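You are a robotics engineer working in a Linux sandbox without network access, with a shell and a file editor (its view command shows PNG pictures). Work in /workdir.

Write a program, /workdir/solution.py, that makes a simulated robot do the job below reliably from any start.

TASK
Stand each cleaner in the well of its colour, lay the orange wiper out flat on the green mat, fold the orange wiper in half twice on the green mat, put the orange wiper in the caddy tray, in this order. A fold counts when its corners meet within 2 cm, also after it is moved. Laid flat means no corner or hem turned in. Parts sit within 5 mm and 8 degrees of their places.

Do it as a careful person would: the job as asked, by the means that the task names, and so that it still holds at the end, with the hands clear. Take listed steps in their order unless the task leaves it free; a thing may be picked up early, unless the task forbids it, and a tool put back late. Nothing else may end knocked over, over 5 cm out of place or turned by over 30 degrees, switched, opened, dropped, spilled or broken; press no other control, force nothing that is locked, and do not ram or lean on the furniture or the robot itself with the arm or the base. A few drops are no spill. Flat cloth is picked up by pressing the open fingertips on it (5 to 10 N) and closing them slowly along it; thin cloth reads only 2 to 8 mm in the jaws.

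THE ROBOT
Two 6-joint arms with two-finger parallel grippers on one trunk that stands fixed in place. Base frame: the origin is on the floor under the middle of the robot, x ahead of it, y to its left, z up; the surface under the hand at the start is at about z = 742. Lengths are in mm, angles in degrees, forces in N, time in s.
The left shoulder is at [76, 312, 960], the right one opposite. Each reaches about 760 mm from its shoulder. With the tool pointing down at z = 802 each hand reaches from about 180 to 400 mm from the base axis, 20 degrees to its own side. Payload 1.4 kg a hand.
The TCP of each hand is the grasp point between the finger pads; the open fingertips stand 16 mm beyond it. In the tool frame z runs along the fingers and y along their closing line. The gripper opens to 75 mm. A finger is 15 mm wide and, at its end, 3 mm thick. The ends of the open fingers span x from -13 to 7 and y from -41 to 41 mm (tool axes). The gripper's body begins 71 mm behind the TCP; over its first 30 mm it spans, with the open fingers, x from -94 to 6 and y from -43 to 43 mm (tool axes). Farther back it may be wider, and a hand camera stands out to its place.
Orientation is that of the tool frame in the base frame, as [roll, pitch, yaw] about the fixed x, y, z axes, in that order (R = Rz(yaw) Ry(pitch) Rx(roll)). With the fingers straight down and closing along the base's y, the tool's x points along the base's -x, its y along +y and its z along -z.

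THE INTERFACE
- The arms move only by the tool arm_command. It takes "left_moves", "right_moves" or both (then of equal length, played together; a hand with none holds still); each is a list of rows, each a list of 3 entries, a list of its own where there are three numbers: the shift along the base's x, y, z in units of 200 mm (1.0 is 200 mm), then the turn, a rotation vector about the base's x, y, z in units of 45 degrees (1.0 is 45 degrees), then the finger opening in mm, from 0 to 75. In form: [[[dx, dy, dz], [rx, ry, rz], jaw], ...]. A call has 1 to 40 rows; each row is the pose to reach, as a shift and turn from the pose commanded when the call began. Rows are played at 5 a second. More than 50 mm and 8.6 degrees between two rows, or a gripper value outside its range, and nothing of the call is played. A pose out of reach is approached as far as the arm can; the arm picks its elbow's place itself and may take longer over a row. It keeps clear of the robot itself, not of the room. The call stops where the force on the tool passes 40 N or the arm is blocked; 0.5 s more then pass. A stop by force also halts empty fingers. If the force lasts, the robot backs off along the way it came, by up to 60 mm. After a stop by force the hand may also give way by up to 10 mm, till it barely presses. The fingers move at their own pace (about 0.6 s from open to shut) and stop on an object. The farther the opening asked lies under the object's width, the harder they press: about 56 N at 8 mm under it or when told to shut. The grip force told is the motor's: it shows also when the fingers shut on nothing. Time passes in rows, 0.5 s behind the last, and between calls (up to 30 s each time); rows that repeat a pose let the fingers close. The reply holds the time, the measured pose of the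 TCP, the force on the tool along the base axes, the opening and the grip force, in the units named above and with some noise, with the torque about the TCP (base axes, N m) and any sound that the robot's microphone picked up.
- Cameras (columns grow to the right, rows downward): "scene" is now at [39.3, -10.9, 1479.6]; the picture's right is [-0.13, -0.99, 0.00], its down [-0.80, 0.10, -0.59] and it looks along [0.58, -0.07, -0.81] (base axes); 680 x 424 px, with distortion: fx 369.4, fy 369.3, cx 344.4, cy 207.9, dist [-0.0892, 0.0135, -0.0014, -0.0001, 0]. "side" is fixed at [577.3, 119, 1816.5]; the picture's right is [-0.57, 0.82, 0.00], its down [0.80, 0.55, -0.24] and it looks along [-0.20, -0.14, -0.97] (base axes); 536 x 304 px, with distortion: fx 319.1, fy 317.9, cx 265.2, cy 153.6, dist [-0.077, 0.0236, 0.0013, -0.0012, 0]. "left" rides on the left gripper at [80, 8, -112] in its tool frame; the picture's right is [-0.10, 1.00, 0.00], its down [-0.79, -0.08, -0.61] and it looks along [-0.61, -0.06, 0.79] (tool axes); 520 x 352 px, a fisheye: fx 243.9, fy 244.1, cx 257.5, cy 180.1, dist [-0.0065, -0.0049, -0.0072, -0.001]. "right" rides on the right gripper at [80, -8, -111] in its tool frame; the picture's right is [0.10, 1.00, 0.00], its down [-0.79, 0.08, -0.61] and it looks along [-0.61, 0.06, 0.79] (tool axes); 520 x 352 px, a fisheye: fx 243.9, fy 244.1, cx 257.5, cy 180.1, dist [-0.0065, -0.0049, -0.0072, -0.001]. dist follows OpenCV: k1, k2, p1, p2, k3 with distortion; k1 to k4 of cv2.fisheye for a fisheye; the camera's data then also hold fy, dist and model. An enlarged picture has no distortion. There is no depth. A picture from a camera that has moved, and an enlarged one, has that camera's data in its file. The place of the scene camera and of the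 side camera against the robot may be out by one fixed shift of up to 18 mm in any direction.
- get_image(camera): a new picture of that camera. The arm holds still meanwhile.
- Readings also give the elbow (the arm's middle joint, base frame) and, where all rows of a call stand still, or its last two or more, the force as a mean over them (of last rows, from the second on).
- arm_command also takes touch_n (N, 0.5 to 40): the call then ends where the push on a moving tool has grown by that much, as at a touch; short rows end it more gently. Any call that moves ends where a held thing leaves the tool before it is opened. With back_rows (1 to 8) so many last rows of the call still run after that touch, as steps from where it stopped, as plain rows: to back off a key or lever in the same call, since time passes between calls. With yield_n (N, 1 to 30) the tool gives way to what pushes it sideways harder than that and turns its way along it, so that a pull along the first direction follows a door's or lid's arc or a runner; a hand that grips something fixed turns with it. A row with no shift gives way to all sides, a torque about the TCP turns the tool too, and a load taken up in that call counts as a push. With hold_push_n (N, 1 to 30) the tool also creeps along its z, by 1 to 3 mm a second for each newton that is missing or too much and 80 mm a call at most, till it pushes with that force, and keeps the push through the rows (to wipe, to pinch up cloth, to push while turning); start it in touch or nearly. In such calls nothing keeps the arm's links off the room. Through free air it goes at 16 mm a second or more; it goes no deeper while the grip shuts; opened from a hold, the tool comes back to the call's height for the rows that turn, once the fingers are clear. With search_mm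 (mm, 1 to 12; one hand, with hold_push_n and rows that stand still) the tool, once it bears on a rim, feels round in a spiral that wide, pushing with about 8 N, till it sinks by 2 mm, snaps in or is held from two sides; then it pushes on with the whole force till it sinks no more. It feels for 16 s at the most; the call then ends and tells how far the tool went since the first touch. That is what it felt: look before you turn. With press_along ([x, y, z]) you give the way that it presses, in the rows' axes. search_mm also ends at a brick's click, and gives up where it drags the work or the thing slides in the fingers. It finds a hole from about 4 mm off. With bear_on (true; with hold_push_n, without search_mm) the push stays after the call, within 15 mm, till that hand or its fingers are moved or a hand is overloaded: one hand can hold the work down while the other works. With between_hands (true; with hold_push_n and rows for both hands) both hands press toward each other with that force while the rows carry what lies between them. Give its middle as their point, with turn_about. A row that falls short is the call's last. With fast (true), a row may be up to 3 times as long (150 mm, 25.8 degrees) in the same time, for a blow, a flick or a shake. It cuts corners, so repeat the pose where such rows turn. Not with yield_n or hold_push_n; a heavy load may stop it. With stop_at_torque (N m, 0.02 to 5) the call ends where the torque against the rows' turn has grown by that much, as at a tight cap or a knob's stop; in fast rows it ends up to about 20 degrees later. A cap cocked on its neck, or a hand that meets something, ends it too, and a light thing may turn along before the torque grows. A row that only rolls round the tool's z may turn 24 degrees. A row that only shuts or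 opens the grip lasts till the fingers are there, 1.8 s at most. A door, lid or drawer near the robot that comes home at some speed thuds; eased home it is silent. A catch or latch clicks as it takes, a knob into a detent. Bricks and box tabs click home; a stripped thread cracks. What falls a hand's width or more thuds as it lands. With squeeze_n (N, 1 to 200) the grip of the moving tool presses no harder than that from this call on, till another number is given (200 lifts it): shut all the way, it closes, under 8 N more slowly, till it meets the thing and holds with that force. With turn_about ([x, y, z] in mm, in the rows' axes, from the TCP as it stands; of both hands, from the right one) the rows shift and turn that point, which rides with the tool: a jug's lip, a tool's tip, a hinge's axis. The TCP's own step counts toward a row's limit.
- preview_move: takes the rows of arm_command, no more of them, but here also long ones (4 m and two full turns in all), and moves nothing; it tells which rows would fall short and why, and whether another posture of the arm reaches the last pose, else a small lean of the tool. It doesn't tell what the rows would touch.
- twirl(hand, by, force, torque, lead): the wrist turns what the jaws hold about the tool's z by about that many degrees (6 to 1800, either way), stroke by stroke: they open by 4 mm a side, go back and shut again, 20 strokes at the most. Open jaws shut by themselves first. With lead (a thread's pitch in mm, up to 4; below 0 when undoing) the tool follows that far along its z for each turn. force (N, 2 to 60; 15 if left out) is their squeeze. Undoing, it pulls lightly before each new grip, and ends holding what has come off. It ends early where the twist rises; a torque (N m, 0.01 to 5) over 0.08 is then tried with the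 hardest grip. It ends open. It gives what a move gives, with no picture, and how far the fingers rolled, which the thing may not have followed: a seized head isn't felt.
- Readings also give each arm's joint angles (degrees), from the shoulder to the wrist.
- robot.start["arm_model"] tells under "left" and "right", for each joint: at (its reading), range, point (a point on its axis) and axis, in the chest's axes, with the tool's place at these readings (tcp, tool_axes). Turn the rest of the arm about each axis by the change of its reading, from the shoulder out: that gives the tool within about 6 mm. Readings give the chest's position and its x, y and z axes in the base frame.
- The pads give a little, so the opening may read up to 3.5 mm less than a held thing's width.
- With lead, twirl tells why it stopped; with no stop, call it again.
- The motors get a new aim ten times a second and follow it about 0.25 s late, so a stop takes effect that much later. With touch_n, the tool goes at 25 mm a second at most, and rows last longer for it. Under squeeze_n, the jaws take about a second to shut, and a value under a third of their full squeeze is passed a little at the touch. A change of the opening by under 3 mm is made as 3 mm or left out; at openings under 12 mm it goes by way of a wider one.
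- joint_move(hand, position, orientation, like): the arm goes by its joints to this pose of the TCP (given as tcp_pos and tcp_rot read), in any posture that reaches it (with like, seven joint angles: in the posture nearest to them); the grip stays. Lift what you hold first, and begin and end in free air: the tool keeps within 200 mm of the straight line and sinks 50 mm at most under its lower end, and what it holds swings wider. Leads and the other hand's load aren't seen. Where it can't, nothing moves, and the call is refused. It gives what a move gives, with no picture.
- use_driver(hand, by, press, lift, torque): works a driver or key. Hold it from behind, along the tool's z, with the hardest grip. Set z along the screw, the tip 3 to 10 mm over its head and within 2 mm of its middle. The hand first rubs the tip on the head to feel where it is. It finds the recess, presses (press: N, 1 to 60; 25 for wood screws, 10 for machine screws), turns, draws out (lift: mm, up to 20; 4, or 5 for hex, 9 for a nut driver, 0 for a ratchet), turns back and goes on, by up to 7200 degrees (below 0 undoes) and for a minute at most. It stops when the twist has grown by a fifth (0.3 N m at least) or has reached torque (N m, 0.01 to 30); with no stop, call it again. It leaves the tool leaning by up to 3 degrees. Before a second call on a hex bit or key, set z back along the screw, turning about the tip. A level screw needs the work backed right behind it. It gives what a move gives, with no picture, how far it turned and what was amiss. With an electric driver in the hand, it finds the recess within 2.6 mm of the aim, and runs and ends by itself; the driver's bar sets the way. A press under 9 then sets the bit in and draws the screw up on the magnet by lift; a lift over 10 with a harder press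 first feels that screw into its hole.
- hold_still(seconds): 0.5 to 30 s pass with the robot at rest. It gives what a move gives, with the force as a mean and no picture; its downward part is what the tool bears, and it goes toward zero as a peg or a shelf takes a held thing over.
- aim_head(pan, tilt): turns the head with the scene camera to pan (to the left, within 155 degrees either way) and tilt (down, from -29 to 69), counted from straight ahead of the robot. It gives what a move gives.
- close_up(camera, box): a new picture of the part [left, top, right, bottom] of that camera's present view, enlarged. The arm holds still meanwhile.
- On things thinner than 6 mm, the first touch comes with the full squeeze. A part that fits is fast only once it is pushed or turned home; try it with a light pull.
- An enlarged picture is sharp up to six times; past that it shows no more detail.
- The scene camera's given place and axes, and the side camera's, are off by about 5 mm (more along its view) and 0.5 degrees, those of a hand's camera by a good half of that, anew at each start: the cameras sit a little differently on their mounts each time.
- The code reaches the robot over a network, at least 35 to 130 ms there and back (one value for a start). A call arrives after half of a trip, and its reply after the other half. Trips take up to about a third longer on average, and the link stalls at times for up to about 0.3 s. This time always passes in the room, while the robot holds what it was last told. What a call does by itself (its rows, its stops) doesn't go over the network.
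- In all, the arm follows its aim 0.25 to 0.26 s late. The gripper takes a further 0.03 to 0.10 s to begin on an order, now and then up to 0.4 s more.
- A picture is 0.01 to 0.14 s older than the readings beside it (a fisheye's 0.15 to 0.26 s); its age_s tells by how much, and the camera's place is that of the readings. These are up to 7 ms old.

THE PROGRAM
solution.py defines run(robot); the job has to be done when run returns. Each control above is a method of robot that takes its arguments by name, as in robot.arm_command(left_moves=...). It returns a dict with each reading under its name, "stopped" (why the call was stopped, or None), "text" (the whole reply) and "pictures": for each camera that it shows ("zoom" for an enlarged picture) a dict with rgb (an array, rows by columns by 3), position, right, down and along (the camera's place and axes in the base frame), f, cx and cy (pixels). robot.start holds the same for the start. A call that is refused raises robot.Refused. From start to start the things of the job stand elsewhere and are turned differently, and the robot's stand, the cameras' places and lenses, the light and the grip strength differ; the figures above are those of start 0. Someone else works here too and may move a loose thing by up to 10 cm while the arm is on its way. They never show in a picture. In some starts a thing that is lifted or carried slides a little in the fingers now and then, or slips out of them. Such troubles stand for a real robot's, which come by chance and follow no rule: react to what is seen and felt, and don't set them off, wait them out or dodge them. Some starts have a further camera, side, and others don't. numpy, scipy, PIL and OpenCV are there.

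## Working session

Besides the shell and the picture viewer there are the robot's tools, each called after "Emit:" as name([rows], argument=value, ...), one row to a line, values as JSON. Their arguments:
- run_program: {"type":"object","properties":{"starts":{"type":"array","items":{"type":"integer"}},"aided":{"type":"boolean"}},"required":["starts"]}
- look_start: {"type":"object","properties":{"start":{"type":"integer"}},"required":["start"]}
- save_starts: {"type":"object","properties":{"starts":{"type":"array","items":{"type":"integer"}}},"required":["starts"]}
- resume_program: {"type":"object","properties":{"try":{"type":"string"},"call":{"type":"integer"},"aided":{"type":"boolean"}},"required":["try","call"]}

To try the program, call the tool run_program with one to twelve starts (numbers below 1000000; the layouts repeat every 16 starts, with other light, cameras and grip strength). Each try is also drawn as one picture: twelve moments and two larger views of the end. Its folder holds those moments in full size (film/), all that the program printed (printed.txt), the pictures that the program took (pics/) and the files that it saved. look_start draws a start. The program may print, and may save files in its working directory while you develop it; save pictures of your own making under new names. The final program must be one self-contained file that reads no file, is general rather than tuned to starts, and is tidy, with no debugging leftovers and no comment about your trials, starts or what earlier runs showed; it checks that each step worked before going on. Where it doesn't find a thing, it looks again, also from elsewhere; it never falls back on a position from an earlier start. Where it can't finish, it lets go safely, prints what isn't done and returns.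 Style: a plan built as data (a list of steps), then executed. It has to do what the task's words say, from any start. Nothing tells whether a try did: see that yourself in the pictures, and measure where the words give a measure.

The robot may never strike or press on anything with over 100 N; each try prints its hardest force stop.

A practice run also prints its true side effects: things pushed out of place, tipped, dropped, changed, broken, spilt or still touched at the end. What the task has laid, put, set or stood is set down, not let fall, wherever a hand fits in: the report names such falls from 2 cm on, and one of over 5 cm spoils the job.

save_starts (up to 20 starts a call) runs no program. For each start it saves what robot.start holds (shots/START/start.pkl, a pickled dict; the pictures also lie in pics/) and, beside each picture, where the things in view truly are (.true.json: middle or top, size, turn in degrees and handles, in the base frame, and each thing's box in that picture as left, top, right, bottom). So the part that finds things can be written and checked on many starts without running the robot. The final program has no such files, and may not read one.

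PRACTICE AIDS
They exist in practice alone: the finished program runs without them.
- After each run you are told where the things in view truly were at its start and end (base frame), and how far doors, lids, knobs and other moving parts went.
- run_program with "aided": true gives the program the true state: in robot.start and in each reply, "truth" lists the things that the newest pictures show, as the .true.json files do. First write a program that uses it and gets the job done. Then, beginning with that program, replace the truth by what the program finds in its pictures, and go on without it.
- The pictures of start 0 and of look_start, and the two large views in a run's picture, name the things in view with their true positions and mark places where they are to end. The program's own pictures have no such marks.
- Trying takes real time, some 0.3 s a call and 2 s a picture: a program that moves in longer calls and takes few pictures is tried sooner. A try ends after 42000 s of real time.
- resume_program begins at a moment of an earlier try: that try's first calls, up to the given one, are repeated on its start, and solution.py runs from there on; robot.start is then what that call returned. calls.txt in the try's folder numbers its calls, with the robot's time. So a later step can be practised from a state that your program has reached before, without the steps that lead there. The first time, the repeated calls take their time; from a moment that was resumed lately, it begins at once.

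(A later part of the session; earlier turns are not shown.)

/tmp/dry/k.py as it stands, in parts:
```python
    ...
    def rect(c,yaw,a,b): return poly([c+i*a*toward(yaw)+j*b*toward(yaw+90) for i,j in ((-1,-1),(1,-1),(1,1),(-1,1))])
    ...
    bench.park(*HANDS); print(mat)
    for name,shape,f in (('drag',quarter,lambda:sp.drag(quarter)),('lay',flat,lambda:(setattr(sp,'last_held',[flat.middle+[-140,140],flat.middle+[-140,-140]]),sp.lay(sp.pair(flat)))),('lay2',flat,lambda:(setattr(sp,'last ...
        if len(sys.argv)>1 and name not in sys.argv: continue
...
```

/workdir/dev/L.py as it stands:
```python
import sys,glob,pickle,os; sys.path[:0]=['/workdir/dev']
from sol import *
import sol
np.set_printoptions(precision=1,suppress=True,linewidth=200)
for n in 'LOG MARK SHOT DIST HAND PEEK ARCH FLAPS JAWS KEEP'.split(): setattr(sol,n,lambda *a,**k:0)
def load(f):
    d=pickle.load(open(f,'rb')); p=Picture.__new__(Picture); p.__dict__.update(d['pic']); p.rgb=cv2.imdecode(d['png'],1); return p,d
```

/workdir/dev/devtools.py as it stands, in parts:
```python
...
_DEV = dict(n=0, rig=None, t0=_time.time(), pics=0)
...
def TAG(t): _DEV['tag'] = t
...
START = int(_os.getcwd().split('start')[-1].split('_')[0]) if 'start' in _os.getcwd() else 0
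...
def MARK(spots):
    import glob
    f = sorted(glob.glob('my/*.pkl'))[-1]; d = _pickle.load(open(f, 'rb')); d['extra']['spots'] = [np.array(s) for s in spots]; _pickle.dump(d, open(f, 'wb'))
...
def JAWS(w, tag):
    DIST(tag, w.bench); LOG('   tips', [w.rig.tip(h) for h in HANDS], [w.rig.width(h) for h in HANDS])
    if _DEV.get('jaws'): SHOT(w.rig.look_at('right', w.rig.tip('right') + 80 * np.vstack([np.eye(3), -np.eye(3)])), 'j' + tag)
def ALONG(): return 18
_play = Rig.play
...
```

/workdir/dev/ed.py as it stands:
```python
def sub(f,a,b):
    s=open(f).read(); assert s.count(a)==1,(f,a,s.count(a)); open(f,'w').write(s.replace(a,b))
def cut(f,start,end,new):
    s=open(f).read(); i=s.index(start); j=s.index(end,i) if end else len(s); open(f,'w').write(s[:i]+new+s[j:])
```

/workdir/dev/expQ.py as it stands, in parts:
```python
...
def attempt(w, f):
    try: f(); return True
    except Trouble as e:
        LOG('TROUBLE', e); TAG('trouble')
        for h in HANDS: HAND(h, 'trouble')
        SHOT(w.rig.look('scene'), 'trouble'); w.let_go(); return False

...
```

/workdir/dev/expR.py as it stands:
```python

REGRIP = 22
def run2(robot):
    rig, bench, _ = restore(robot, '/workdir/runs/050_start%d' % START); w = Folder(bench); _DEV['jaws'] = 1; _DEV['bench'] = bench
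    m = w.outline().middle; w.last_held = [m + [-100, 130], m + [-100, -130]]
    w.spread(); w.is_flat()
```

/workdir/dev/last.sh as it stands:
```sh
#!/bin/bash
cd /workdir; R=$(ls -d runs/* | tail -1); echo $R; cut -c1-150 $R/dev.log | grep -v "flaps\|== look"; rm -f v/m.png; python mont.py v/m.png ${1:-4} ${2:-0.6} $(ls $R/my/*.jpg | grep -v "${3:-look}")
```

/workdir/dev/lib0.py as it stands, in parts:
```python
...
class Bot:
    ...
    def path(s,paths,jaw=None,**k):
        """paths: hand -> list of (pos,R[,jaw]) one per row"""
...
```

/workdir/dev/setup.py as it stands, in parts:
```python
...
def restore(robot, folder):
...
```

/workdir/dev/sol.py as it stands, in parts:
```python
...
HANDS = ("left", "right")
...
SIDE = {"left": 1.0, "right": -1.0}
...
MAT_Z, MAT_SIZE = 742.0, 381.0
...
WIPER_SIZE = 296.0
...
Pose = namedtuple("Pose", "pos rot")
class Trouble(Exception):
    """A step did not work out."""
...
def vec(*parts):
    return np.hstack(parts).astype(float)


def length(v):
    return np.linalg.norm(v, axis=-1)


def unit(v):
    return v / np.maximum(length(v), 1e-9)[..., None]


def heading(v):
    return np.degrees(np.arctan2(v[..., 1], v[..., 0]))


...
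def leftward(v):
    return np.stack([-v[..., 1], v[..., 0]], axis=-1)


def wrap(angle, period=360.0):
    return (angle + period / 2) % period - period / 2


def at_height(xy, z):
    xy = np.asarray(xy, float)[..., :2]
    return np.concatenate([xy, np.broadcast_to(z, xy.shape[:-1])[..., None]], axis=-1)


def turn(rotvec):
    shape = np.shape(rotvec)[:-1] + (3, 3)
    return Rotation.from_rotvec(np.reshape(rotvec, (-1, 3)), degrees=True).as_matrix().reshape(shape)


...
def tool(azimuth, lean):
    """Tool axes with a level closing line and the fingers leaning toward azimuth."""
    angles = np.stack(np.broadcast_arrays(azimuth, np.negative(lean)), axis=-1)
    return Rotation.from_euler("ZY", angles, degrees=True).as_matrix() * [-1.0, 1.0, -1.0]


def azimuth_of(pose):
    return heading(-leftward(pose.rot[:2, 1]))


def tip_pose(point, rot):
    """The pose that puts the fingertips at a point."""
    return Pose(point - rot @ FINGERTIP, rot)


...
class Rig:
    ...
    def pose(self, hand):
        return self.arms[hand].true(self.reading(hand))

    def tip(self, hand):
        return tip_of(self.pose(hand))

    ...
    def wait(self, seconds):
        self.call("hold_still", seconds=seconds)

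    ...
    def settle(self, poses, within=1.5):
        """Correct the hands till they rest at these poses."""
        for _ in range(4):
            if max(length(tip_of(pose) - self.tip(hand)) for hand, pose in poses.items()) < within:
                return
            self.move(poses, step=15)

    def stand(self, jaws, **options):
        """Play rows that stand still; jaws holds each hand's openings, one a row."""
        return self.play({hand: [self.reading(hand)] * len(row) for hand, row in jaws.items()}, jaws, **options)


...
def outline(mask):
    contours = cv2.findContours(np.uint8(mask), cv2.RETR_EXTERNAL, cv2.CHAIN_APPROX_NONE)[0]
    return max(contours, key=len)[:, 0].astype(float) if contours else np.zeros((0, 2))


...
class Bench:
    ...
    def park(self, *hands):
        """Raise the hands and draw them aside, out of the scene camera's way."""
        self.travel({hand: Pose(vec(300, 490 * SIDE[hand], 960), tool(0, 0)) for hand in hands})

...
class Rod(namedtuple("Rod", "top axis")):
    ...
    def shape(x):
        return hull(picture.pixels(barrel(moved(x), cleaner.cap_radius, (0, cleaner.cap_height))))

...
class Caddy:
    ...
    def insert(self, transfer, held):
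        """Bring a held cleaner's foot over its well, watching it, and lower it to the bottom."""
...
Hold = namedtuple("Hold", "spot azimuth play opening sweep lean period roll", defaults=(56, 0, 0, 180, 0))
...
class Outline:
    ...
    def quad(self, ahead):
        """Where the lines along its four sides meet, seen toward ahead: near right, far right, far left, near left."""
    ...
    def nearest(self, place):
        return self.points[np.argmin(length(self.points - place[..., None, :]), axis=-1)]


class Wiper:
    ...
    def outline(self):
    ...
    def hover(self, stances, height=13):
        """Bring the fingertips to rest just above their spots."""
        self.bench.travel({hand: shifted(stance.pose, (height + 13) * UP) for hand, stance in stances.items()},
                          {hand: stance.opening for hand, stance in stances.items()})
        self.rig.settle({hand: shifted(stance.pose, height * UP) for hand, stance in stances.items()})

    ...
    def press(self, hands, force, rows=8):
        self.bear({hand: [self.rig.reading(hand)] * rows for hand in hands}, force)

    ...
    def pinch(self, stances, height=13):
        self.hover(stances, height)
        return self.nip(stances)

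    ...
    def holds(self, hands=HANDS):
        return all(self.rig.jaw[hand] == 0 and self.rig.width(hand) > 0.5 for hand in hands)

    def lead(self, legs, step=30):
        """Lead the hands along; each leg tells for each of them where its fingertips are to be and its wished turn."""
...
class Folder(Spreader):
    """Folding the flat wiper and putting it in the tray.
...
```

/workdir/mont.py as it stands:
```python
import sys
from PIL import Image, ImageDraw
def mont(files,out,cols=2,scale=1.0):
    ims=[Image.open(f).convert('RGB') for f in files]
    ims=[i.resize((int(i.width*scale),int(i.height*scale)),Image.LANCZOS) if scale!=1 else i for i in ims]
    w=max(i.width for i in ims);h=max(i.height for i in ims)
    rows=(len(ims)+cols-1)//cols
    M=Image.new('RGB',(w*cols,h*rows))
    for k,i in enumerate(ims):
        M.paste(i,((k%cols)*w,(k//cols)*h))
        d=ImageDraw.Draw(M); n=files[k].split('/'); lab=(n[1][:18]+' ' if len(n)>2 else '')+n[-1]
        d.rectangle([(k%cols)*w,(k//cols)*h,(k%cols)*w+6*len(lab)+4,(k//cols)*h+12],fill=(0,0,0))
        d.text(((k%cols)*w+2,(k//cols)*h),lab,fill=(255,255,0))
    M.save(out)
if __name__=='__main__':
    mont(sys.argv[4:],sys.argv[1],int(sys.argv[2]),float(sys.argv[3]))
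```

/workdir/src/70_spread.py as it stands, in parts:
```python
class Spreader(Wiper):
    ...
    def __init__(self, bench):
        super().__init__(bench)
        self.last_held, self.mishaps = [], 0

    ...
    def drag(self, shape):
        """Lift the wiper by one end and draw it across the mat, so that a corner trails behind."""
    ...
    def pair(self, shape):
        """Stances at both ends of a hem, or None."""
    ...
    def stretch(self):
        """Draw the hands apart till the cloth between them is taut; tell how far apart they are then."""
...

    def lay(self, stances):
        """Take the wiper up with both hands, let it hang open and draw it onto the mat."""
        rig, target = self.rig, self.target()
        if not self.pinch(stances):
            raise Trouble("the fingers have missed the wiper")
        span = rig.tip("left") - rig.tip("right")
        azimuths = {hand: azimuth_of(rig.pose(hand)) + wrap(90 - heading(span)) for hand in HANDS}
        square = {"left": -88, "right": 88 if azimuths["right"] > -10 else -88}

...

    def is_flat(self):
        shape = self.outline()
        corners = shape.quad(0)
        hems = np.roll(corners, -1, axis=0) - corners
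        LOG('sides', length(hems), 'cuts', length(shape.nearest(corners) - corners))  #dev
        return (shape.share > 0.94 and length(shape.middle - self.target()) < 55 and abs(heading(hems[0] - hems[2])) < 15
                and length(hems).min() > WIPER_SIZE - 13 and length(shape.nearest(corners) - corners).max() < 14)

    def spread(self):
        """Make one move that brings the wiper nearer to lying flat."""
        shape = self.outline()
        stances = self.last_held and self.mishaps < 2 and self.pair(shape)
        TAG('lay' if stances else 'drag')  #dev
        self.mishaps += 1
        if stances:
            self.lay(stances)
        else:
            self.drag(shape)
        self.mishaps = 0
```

View /workdir/v/m.png

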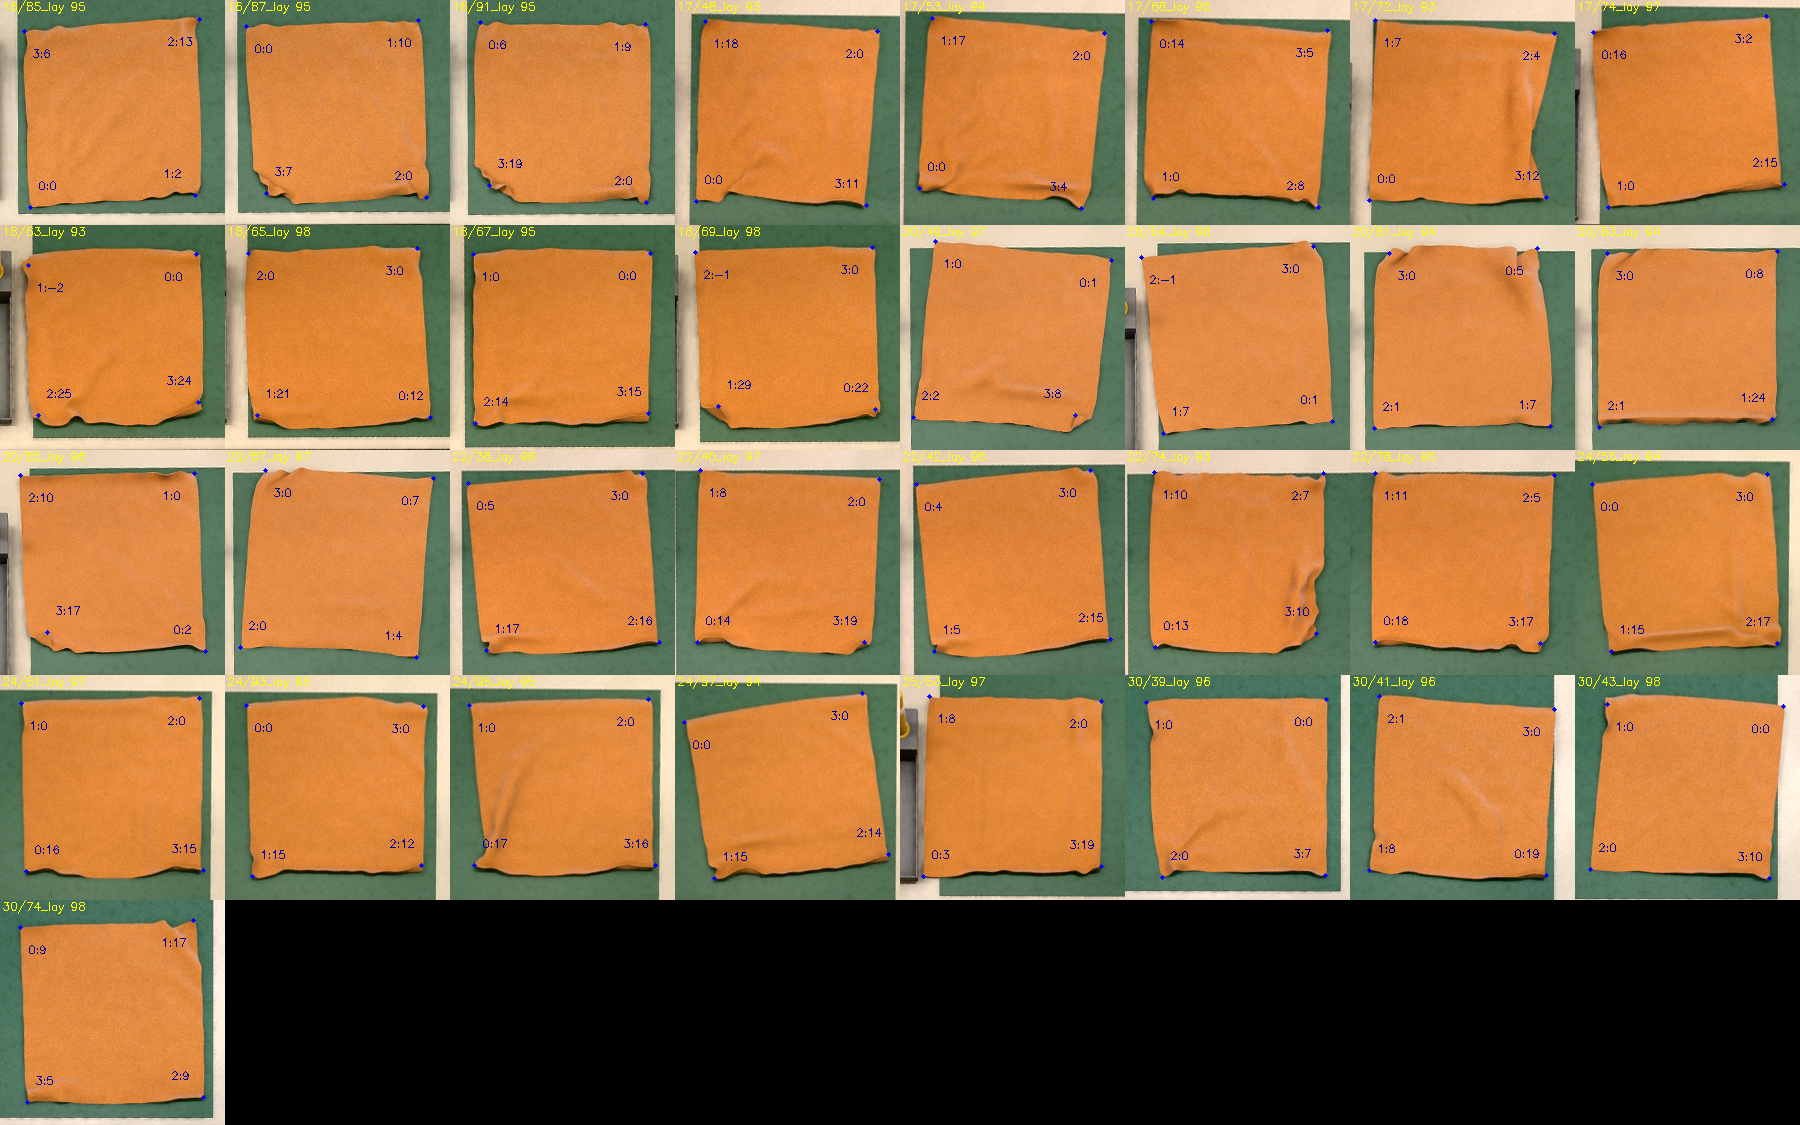

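```bash
cd /workdir/dev && python top.py 049 "half|quarter" 0 1.0 6 300; grep -h "== half\|== quarter\|stagger" ../runs/049_start*/dev.log | cut -c1-200
```

```text
20
[477 t943] == half 0.490 C [[230, -149, 743], [497, -230, 752], [504, -235, 752], [250, -139, 757]] d [279, 8, 271, 26, 287, 263] top 762.0 open 0.5
[477 t943] sides [144.2 297.3 146.  294.8] stagger -6.5
[514 t996] == quarter 0.242 C [[365, -197, 746], [351, -176, 756], [356, -164, 752], [357, -159, 778]] d [27, 13, 26, 50, 34, 28] top 778.0 open 0.25
[514 t996] sides [152.5 131.8 151.8 155.7] stagger -1.3
[399 t781] == half 0.489 C [[242, -197, 743], [250, -197, 750], [526, -281, 759], [526, -283, 751]] d [10, 288, 8, 296, 296, 289] top 761.0 open 0.5
[399 t781] sides [146.1 289.3 146.2 302.1] stagger -2.2
[434 t835] == quarter 0.309 C [[318, -245, 743], [362, -259, 743], [354, -248, 753], [249, -159, 743]] d [46, 16, 138, 110, 37, 150] top 784.0 open 0.32
[434 t835] sides [178.7 142.1 166.2 197.9] stagger 1.3
[456 t966] == half 0.491 C [[500, -271, 764], [251, -174, 774], [233, -183, 746], [518, -249, 758]] d [267, 34, 292, 29, 281, 277] top 774.0 open 0.5
[456 t966] sides [145.1 293.  146.6 298.8] stagger 6.1
[497 t1025] == quarter 0.291 C [[379, -244, 743], [342, -229, 764], [286, -126, 745], [318, -134, 743]] d [45, 118, 33, 125, 150, 100] top 776.0 open 0.31
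[497 t1025] sides [137.9 169.1 155.6 165.5] stagger 18.4
[283 t542] == half 0.488 C [[500, -263, 757], [231, -163, 754], [220, -145, 743], [491, -230, 753]] d [287, 23, 284, 34, 304, 268] top 758.0 open 0.5
[283 t542] sides [143.8 295.6 142.5 306.4] stagger 20.5
[323 t600] == quarter 0.241 C [[320, -166, 743], [347, -210, 745], [340, -216, 743], [347, -186, 743]] d [51, 9, 30, 33, 53, 24] top 772.0 open 0.25
[323 t600] sides [136.7 143.1 169.5 137.4] stagger 6.4
[451 t915] == half 0.487 C [[521, -251, 743], [508, -264, 745], [228, -174, 743], [275, -149, 750]] d [18, 294, 53, 266, 302, 259] top 759.0 open 0.5
[451 t915] sides [144.6 289.4 144.3 303.3] stagger 27.2
[493 t984] == quarter 0.247 C [[357, -171, 744], [349, -176, 743], [373, -207, 743], [375, -162, 755]] d [9, 39, 46, 22, 39, 31] top 782.0 open 0.25
[493 t984] sides [123.6 157.9 166.4 164.6] stagger -13.9
[285 t571] == half 0.492 C [[228, -144, 751], [232, -141, 760], [503, -230, 770], [496, -208, 751]] d [10, 285, 29, 275, 288, 272] top 770.0 open 0.5
[285 t571] sides [147.2 294.7 146.6 297.7] stagger 7.3
[323 t630] == quarter 0.248 C [[342, -190, 755], [347, -175, 766], [341, -170, 743], [343, -174, 743]] d [19, 24, 4, 20, 23, 23] top 773.0 open 0.26
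[323 t630] sides [148.9 134.9 155.6 154.5] stagger 3.1
[310 t573] == half 0.512 C [[226, -121, 761], [226, -154, 756], [507, -245, 747], [495, -231, 765]] d [33, 295, 25, 290, 307, 279] top 765.0 open 0.53
[310 t573] sides [143.9 296.5 155.1 310.7] stagger -20.1
[343 t630] == quarter 0.266 C [[320, -162, 762], [345, -177, 765], [325, -194, 743], [356, -196, 743]] d [29, 34, 31, 53, 37, 31] top 777.0 open 0.28
[343 t630] sides [163.9 147.9 160.6 150.4] stagger -7.3
[282 t510] == half 0.493 C [[225, -158, 753], [226, -139, 743], [504, -235, 749], [510, -227, 763]] d [21, 294, 17, 293, 289, 297] top 763.0 open 0.5
[282 t510] sides [141.4 300.4 146.9 299.3] stagger 4.6
[323 t574] == quarter 0.279 C [[381, -222, 743], [258, -133, 743], [306, -196, 743], [354, -203, 743]] d [151, 79, 48, 33, 79, 118] top 787.0 open 0.3
[323 t574] sides [131.9 118.9 203.  204.1] stagger -7.1
[272 t512] == half 0.490 C [[517, -232, 743], [231, -150, 745], [226, -149, 747], [506, -236, 755]] d [297, 5, 293, 16, 302, 288] top 765.0 open 0.5
[272 t512] sides [136.  296.4 152.5 300.8] stagger 4.2
[315 t569] == quarter 0.251 C [[361, -187, 744], [353, -192, 750], [360, -188, 750], [370, -189, 743]] d [11, 8, 12, 9, 6, 18] top 764.0 open 0.26
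[315 t569] sides [153.2 134.6 148.  156.6] stagger 8.0
[428 t837] == half 0.507 C [[226, -148, 743], [501, -223, 743], [502, -238, 747], [228, -146, 749]] d [285, 15, 289, 6, 290, 283] top 758.0 open 0.51
[428 t837] sides [150.  301.2 146.5 301.7] stagger 5.7
[468 t895] == quarter 0.249 C [[358, -196, 743], [347, -184, 747], [358, -180, 743], [352, -187, 754]] d [16, 12, 14, 15, 16, 9] top 766.0 open 0.26
[468 t895] sides [144.7 145.5 160.2 142.2] stagger 3.2
```

View /workdir/v/m.png

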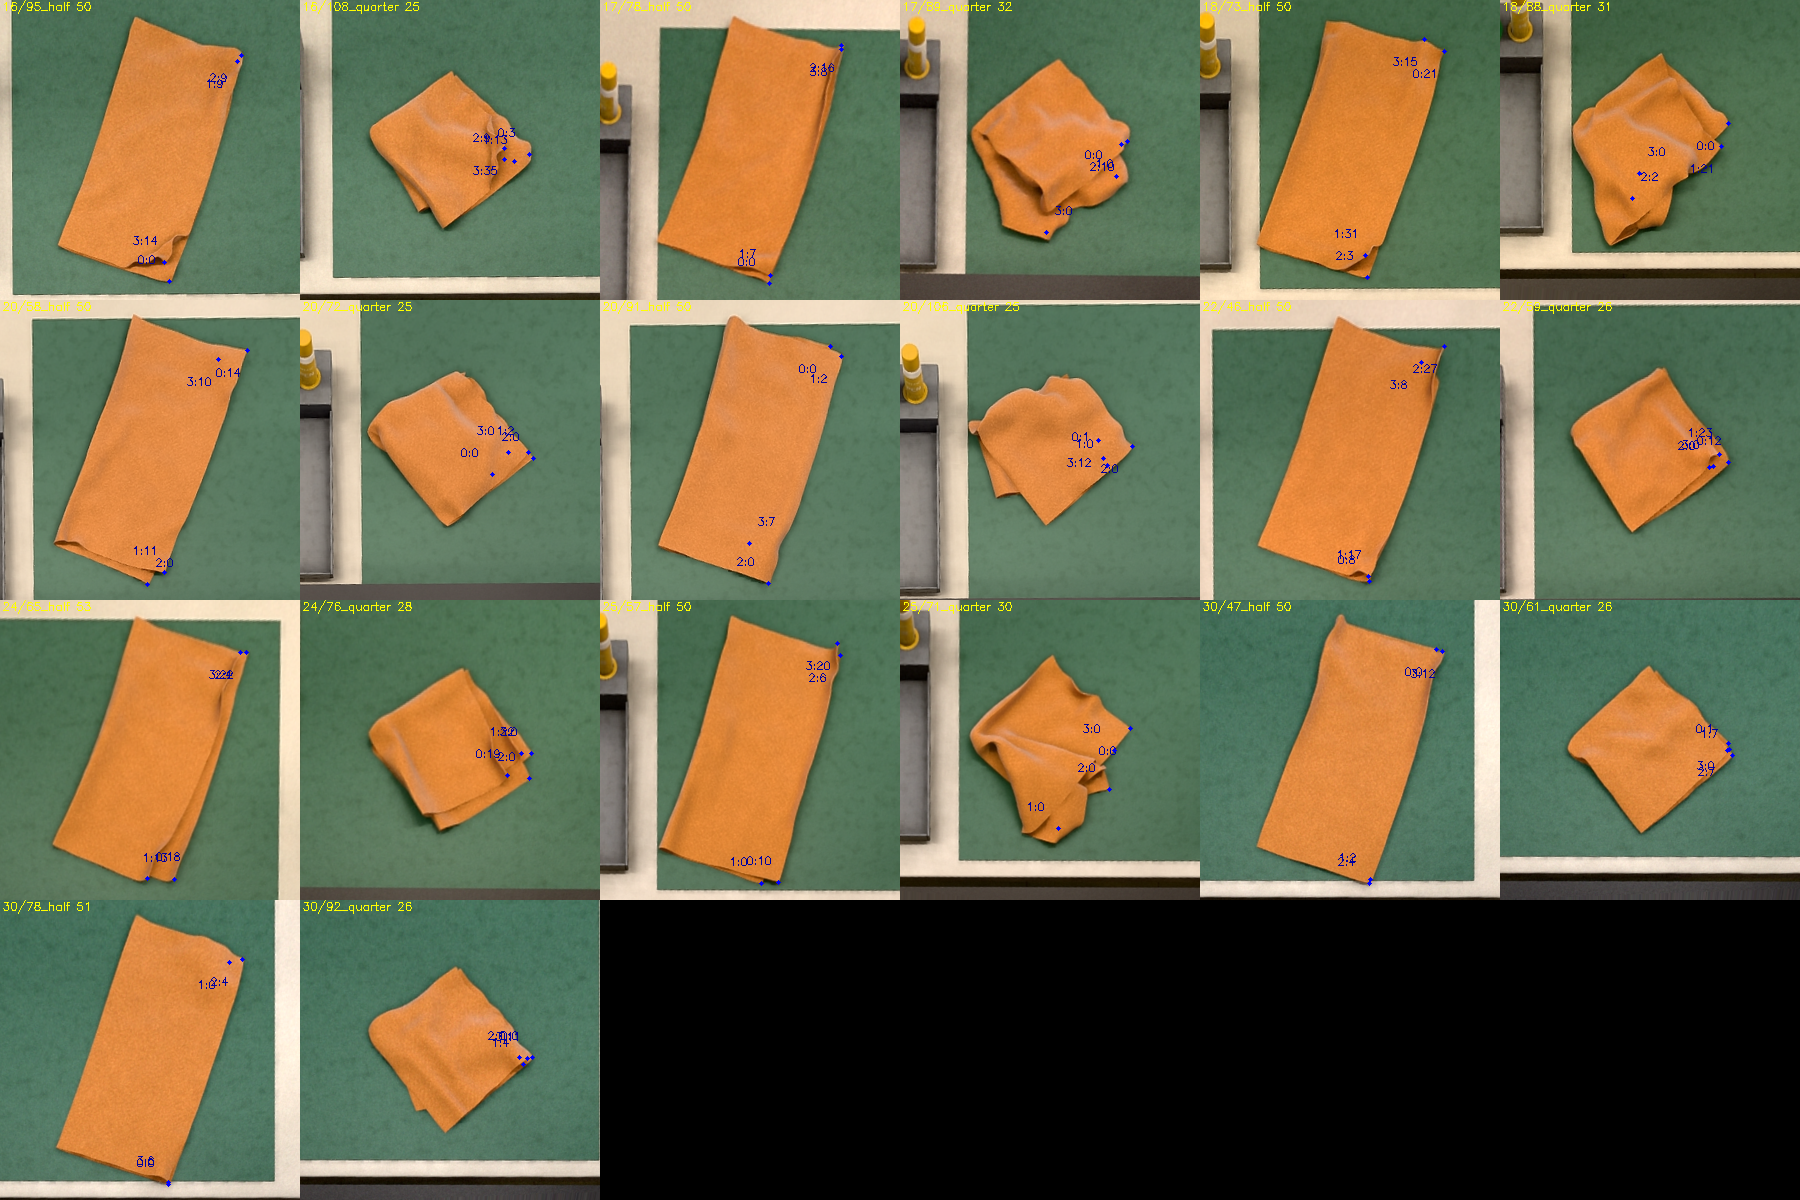

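```bash
cd /workdir && cat dev/ed.py && python - <<'E'
import sys; sys.path.insert(0,'dev')
from ed import *
f='src/70_spread.py'
cut(f,'    def lay(self, stances):','    def is_flat(self):','''    def lay(self, drop, bend=0):
        """Lift the hem that the hands hold, let the wiper hang open by drop and draw it onto the mat."""
        rig, target = self.rig, self.target()
        span = rig.tip("left") - rig.tip("right")
        azimuths = {hand: azimuth_of(rig.pose(hand)) + wrap(90 - heading(span)) for hand in HANDS}
        square = {"left": -88, "right": 88 if azimuths["right"] > -10 else -88}

        def leg(x, height, tilt=0, over=0):
            """A hand that gripped askew has to be askew the other way when the wiper has turned over."""
            y = target[1] + max(100 - gap / 2, 0)
            skews = {hand: over * np.clip(wrap(azimuths[hand] - 90, 180), -30, 30) for hand in HANDS}
            return {hand: Pose(vec(x, y + SIDE[hand] * gap / 2, MAT_Z + height),
                               turn([0, -tilt, 0]) @ tool(square[hand] - skews[hand], 0)) for hand in HANDS}

        def hang():
            return np.hypot(drop, max(240 - gap, 0))

        gap = length(span) - 3
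        self.lead([{hand: Pose(at_height(rig.tip(hand), MAT_Z + 120), tool(azimuth_of(rig.pose(hand)), 0)) for hand in HANDS},
                   leg(430, hang() + 40)], 36)
        if gap < WIPER_SIZE - 2 * ALONG() - 16:
            gap = self.stretch() - 5
        JAWS(self, 'hang')  #dev
        end, over = target[0] + WIPER_SIZE / 2 - drop, -0.7 if bend else 0.7
        self.lead([leg(605, hang() + 18, bend)], 25)
        rig.wait(0.8)
        JAWS(self, 'far')  #dev
        self.lead([leg(550, hang() - 12, bend / 2), leg(end + 45, 48, 20, over), leg(end, 22, 22, over)], 26)
        JAWS(self, 'low')  #dev
        self.last_held = [rig.tip(hand)[:2] for hand in HANDS]
        rig.stand(dict.fromkeys(HANDS, [12, 24]))
        self.lead([leg(end, 50, 5, over) if bend else leg(end - 30, 24, 5, over)], 8)
        JAWS(self, 'free')  #dev
        self.bench.park(*HANDS)

    def straighten(self, shape):
        """A pinch leaves the hem standing up. Take it by its faces this time, and bend it back while the wiper hangs."""
        rig, corners = self.rig, shape.quad(0)
        along = unit(corners[3] - corners[0])
        spots = shape.nearest(corners[[3, 0]] + np.outer((-ALONG(), ALONG()), along)) - 5 * leftward(along)
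        MARK(spots)  #dev
        stances = self.stances({hand: Hold(spot, heading(along), 10) for hand, spot in zip(HANDS, spots)})
        self.hover(stances, 16)
        self.press(HANDS, 4, 7)
        JAWS(self, 'down')  #dev
        rig.settle({hand: tip_pose(at_height(spot, rig.tip(hand)[2] + 6), stances[hand].pose.rot) for hand, spot in zip(HANDS, spots)}, 2.5)
        rig.stand(dict.fromkeys(HANDS, [40, 25, 12, 0]))
        JAWS(self, 'shut')  #dev
        if not self.holds():
            raise Trouble("the fingers have missed the hem")
        self.lay(280, 76)

''')
cut(f,'        stances = self.last_held and self.mishaps','        self.mishaps = 0','''        curled, self.curled = self.curled, False
        if curled and shape.share > 0.82:
            TAG('edge')  #dev
            return self.straighten(shape)
        stances = self.last_held and self.mishaps < 2 and self.pair(shape)
        TAG('lay' if stances else 'drag')  #dev
        self.mishaps += 1
        if not stances:
            self.drag(shape)
        elif self.pinch(stances):
            self.lay(255)
            self.curled = True
        else:
            raise Trouble("the fingers have missed the wiper")
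''')
sub(f,'self.last_held, self.mishaps = [], 0','self.last_held, self.mishaps, self.curled = [], 0, False')
sub('dev/devtools.py','def ALONG(): return 18','def ALONG(): return 32')
open('dev/expR.py','w').write('''
def run2(robot):
    rig, bench, _ = restore(robot, '/workdir/runs/050_start%d' % START); w = Folder(bench); _DEV['jaws'] = 1; _DEV['bench'] = bench
    m = w.outline().middle; w.last_held = [m + [-100, 130], m + [-100, -130]]
    for _ in range(2): attempt(w, w.spread)
    w.is_flat()
''')
E
tail -22 src/70_spread.py; ./build.sh dev/devtools.py dev/setup.py dev/expQ.py dev/expR.py
cd /tmp/dry && python - <<'E'
s=open('k.py').read()
s=s.replace("sp.lay(sp.pair(flat))","sp.pinch(sp.pair(flat)),sp.lay(255)").replace("lambda:sp.lay(sp.pair(slim))","lambda:(sp.pinch(sp.pair(slim)),sp.lay(255))").replace("('fold1',","('edge',flat,lambda:sp.straighten(rect(sp.target()+[12,0],0,141,146))),('fold1',")
open('k.py','w').write(s)
E
python k.py lay edge
```

```text
def sub(f,a,b):
    s=open(f).read(); assert s.count(a)==1,(f,a,s.count(a)); open(f,'w').write(s.replace(a,b))
def cut(f,start,end,new):
    s=open(f).read(); i=s.index(start); j=s.index(end,i) if end else len(s); open(f,'w').write(s[:i]+new+s[j:])
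        LOG('sides', length(hems), 'cuts', length(shape.nearest(corners) - corners))  #dev
        return (shape.share > 0.94 and length(shape.middle - self.target()) < 55 and abs(heading(hems[0] - hems[2])) < 15
                and length(hems).min() > WIPER_SIZE - 13 and length(shape.nearest(corners) - corners).max() < 14)

    def spread(self):
        """Make one move that brings the wiper nearer to lying flat."""
        shape = self.outline()
        curled, self.curled = self.curled, False
        if curled and shape.share > 0.82:
            TAG('edge')  #dev
            return self.straighten(shape)
        stances = self.last_held and self.mishaps < 2 and self.pair(shape)
        TAG('lay' if stances else 'drag')  #dev
        self.mishaps += 1
        if not stances:
            self.drag(shape)
        elif self.pinch(stances):
            self.lay(255)
            self.curled = True
        else:
            raise Trouble("the fingers have missed the wiper")
        self.mishaps = 0
(360, -95)
   lay 33 s room/clear/gap/limb/tilt [  4  15  43  10 -50]     
   edge 37 s room/clear/gap/limb/tilt [  4  12  34  12 -76]     l[ 604   -7 1040]
(410, -245)
   lay 36 s room/clear/gap/limb/tilt [  9  14  31  31 -66]     l[ 604 -119 1017]
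   edge 32 s room/clear/gap/limb/tilt [  9  13  33   4 -81]     l[ 604 -107 1040]
(360, -245)
   lay 36 s room/clear/gap/limb/tilt [  9  13  33  34 -66]     l[ 604 -119 1018]
   edge 38 s room/clear/gap/limb/tilt [  4  11  35  12 -81]     l[ 604 -107 1040]
(360, -45)
   lay 33 s room/clear/gap/limb/tilt [  7  14  44  12 -42]     
   edge 36 s room/clear/gap/limb/tilt [  4  12  34  17 -76]     l[ 604   42 1040]
(410, -95)
   lay 37 s room/clear/gap/limb/tilt [  6  15  42  11 -50]     
   edge 32 s room/clear/gap/limb/tilt [  9  12  33  10 -76]     l[ 604   -7 1040]
```

Emit:
resume_program(try="050_start33", call=266, aided=true)

```text
start 33: the program ran to its end; ended at 558 s after 37 calls; force stops 1, the hardest at 40 N; side effects: none; picture: runs/053_start33/film.png
truly, at the start (base frame, mm): contact cleaner can middle [619.0, -45.0, 802.0], turned 47.0 degrees; alcohol bottle middle [634.0, 82.0, 790.0], turned 151.0 degrees; swab tube middle [627.0, -135.0, 785.0], turned 178.0 degrees; grease pen middle [486.0, 128.0, 795.0], turned -60.0 degrees; orange wiper middle [339.0, -208.0, 759.0], its own corners [[448.0, -200.0, 746.0], [380.0, -253.0, 743.0], [254.0, -195.0, 745.0], [343.0, -118.0, 757.0]], 27% lying open; green mat top [360.0, -245.0, 742.0], turned 90.0 degrees; caddy tray top [294.0, 80.0, 744.0], turned 90.0 degrees; blue lead middle [294.0, 383.0, 743.0]; brown lead middle [294.0, 485.0, 743.0]; blue plug middle [422.0, 407.0, 746.0], turned -90.0 degrees; brown plug middle [422.0, 461.0, 746.0], turned -90.0 degrees; blue plug middle [422.0, 359.0, 746.0], turned -90.0 degrees; black lead middle [294.0, 281.0, 743.0]; brown plug middle [422.0, 509.0, 746.0], turned -90.0 degrees; black plug middle [422.0, 305.0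, 746.0], turned -90.0 degrees; black plug middle [422.0, 257.0, 746.0], turned -90.0 degrees
truly, at the end (base frame, mm): contact cleaner can middle [430.0, 146.0, 807.0], turned 8.0 degrees; alcohol bottle middle [429.0, 92.0, 795.0], turned 160.0 degrees; swab tube middle [428.0, 45.0, 790.0], turned -112.0 degrees; grease pen middle [427.0, 6.0, 800.0], turned -160.0 degrees; orange wiper middle [378.0, -196.0, 744.0], its own corners [[510.0, -42.0, 741.0], [522.0, -333.0, 750.0], [316.0, -342.0, 745.0], [307.0, -112.0, 745.0]], 85% lying open; green mat top [360.0, -245.0, 742.0], turned 90.0 degrees; caddy tray top [299.0, 81.0, 744.0], turned 89.0 degrees; brown lead middle [294.0, 485.0, 743.0]; blue lead middle [294.0, 383.0, 743.0]; brown plug middle [422.0, 509.0, 746.0], turned -90.0 degrees; brown plug middle [422.0, 461.0, 746.0], turned -90.0 degrees; blue plug middle [422.0, 407.0, 746.0], turned -90.0 degrees; blue plug middle [422.0, 359.0, 746.0], turned -90.0 degrees; black lead middle [294.0, 281.0, 743.0]; black plug middle [422.0, 305.0, 746.0], turned -90.0 degrees; blue work t-shirt middle [374.0, -766.0, 786.0], its own corners (two of the hem, then the upper outer ends) [[472.0, -809.0, 742.0], [440.0, -790.0, 741.0], [470.0, -726.0, 770.0], [470.0, -741.0, 744.0]], the middle of its top edge [315.0, -745.0, 819.0], 12% lying open
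```

```bash
cd /workdir && dev/last.sh 5 0.55 "001_look"
```

```text
runs/053_start33
[2 t479] PAIR [ -6.6 225.7]
[6 t492] down [ 530.9 -333.9  744. ] right tip [ 530.4 -334.8  742. ] az 90.2 lean -0.0 F [1.2, 1.7, 9.9] w 51.9 0.0
[6 t492] down [ 524.4 -108.2  744. ] left tip [ 525.4 -106.9  747.9] az -15.5 lean 35.4 F [-2.7, 0.8, 10.4] w 52.3 0.1
[7 t494]   stop: stopped in row 5 (right hand): the force on the tool passed its limit at 40 N (the readings are from after the stop); the commanded p
[7 t494]   text: stops so far: 1, the hardest at 40 N
[7 t494] TROUBLE a hand has met something: stopped in row 5 (right hand): the force on the tool passed its limit at 40 N (the readings are from after 
[7 t494] trouble left tip [ 530.1 -108.1  749.3] az -14.8 lean 36.7 F [4.0, -5.2, 3.6] w 20.0 0.1
[7 t494] trouble right tip [ 527.8 -335.5  745.2] az 90.1 lean -0.8 F [-4.2, 0.4, 0.6] w 21.1 0.1
[9 t495]   text: stops so far: 1, the hardest at 40 N
[10 t497]   text: stops so far: 1, the hardest at 40 N
[11 t502]   text: stops so far: 1, the hardest at 40 N
[12 t506]   text: stops so far: 1, the hardest at 40 N
[13 t506] == trouble 0.922 C [[250, -82, 747], [261, -362, 743], [555, -354, 744], [538, -79, 745]] d [280, 294, 275, 288, 408, 396] top 757.0 open 0.
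[13 t506] PAIR [-17.6 213.1]
[14 t510]   text: stops so far: 1, the hardest at 40 N
[15 t515]   text: stops so far: 1, the hardest at 40 N
[16 t516]   text: stops so far: 1, the hardest at 40 N
[17 t519]   text: stops so far: 1, the hardest at 40 N
[17 t519] down [ 536.7 -327.8  744. ] right tip [ 536.7 -328.1  742.4] az 96.1 lean 4.9 F [-1.2, 1.3, 9.5] w 52.0 0.0
[17 t519] down [ 519.1 -114.7  744. ] left tip [ 519.6 -113.3  747.8] az -20.3 lean 35.1 F [-0.4, 0.2, 11.3] w 52.3 0.0
[18 t522]   text: stops so far: 1, the hardest at 40 N
[18 t522] shut right tip [ 520.2 -330.8  744.1] az 96.8 lean 4.2 F [3.9, 3.0, 11.6] w 2.0 58.3
[18 t522] shut left tip [ 521.7 -128.9  746.6] az -19.5 lean 36.7 F [-3.8, 8.7, 10.1] w 2.3 57.8
[19 t523]   text: stops so far: 1, the hardest at 40 N
[19 t523] NIP [2.0, 2.3]
[20 t527]   text: stops so far: 1, the hardest at 40 N
[21 t529]   text: stops so far: 1, the hardest at 40 N
[21 t529] stretch 19.8 gap 207.9
[22 t534]   text: stops so far: 1, the hardest at 40 N
[22 t534] stretch 7.5 gap 212.0
[22 t534] hang C [[414, -51, 803], [410, -341, 776], [425, -346, 1065], [443, -130, 1026]] d [291, 289, 220, 238, 394, 328] top 1065.0 open 0.12
[22 t534]    tips [array([ 429. , -130.5, 1046.5]), array([ 430.1, -342.4, 1043.5])] [2.3, 2.0]
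[24 t537]   text: stops so far: 1, the hardest at 40 N
[25 t538]   text: stops so far: 1, the hardest at 40 N
[25 t538] far C [[589, -50, 760], [581, -341, 750], [595, -328, 1037], [622, -122, 1004]] d [291, 287, 210, 256, 392, 337] top 1037.0 open 0.13
[25 t538]    tips [array([ 601.7, -117.9, 1013.7]), array([ 604.1, -328.7, 1017. ])] [2.3, 2.0]
[26 t538]   near left 12.8 shelf [268.0, -120.0, 764.0]
[27 t544]   text: stops so far: 1, the hardest at 40 N
[27 t544] low C [[508, -46, 741], [521, -336, 750], [266, -334, 784], [293, -119, 749]] d [290, 257, 219, 227, 378, 314] top 784.0 open 0.84
[27 t544]    tips [array([ 272.4, -124.7,  765.7]), array([ 268.2, -328.6,  764. ])] [2.3, 2.0]
[29 t545]   text: stops so far: 1, the hardest at 40 N
[29 t545]   near left 12.5 shelf [266.0, -117.0, 764.0]
[29 t545]   near right 12.8 shelf [238.0, -327.0, 766.0]
[30 t547]   text: stops so far: 1, the hardest at 40 N
[30 t547] free C [[508, -46, 741], [520, -337, 750], [242, -321, 766], [305, -116, 745]] d [291, 278, 215, 214, 383, 308] top 768.0 open 0.86
[30 t547]    tips [array([ 240.6, -121.6,  767.9]), array([ 238.7, -327.3,  766.5])] [24.3, 23.9]
[32 t553]   text: stops so far: 1, the hardest at 40 N
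[33 t558]   text: stops so far: 1, the hardest at 40 N
[34 t558] == lay 0.833 C [[508, -46, 741], [520, -337, 750], [314, -346, 745], [305, -116, 745]] d [291, 206, 230, 214, 357, 308] top 763.0 open 0.85
[34 t558] sides [251.2 292.1 251.5 294.4] cuts [ 2.1  1.1  4.4 26.6]
```

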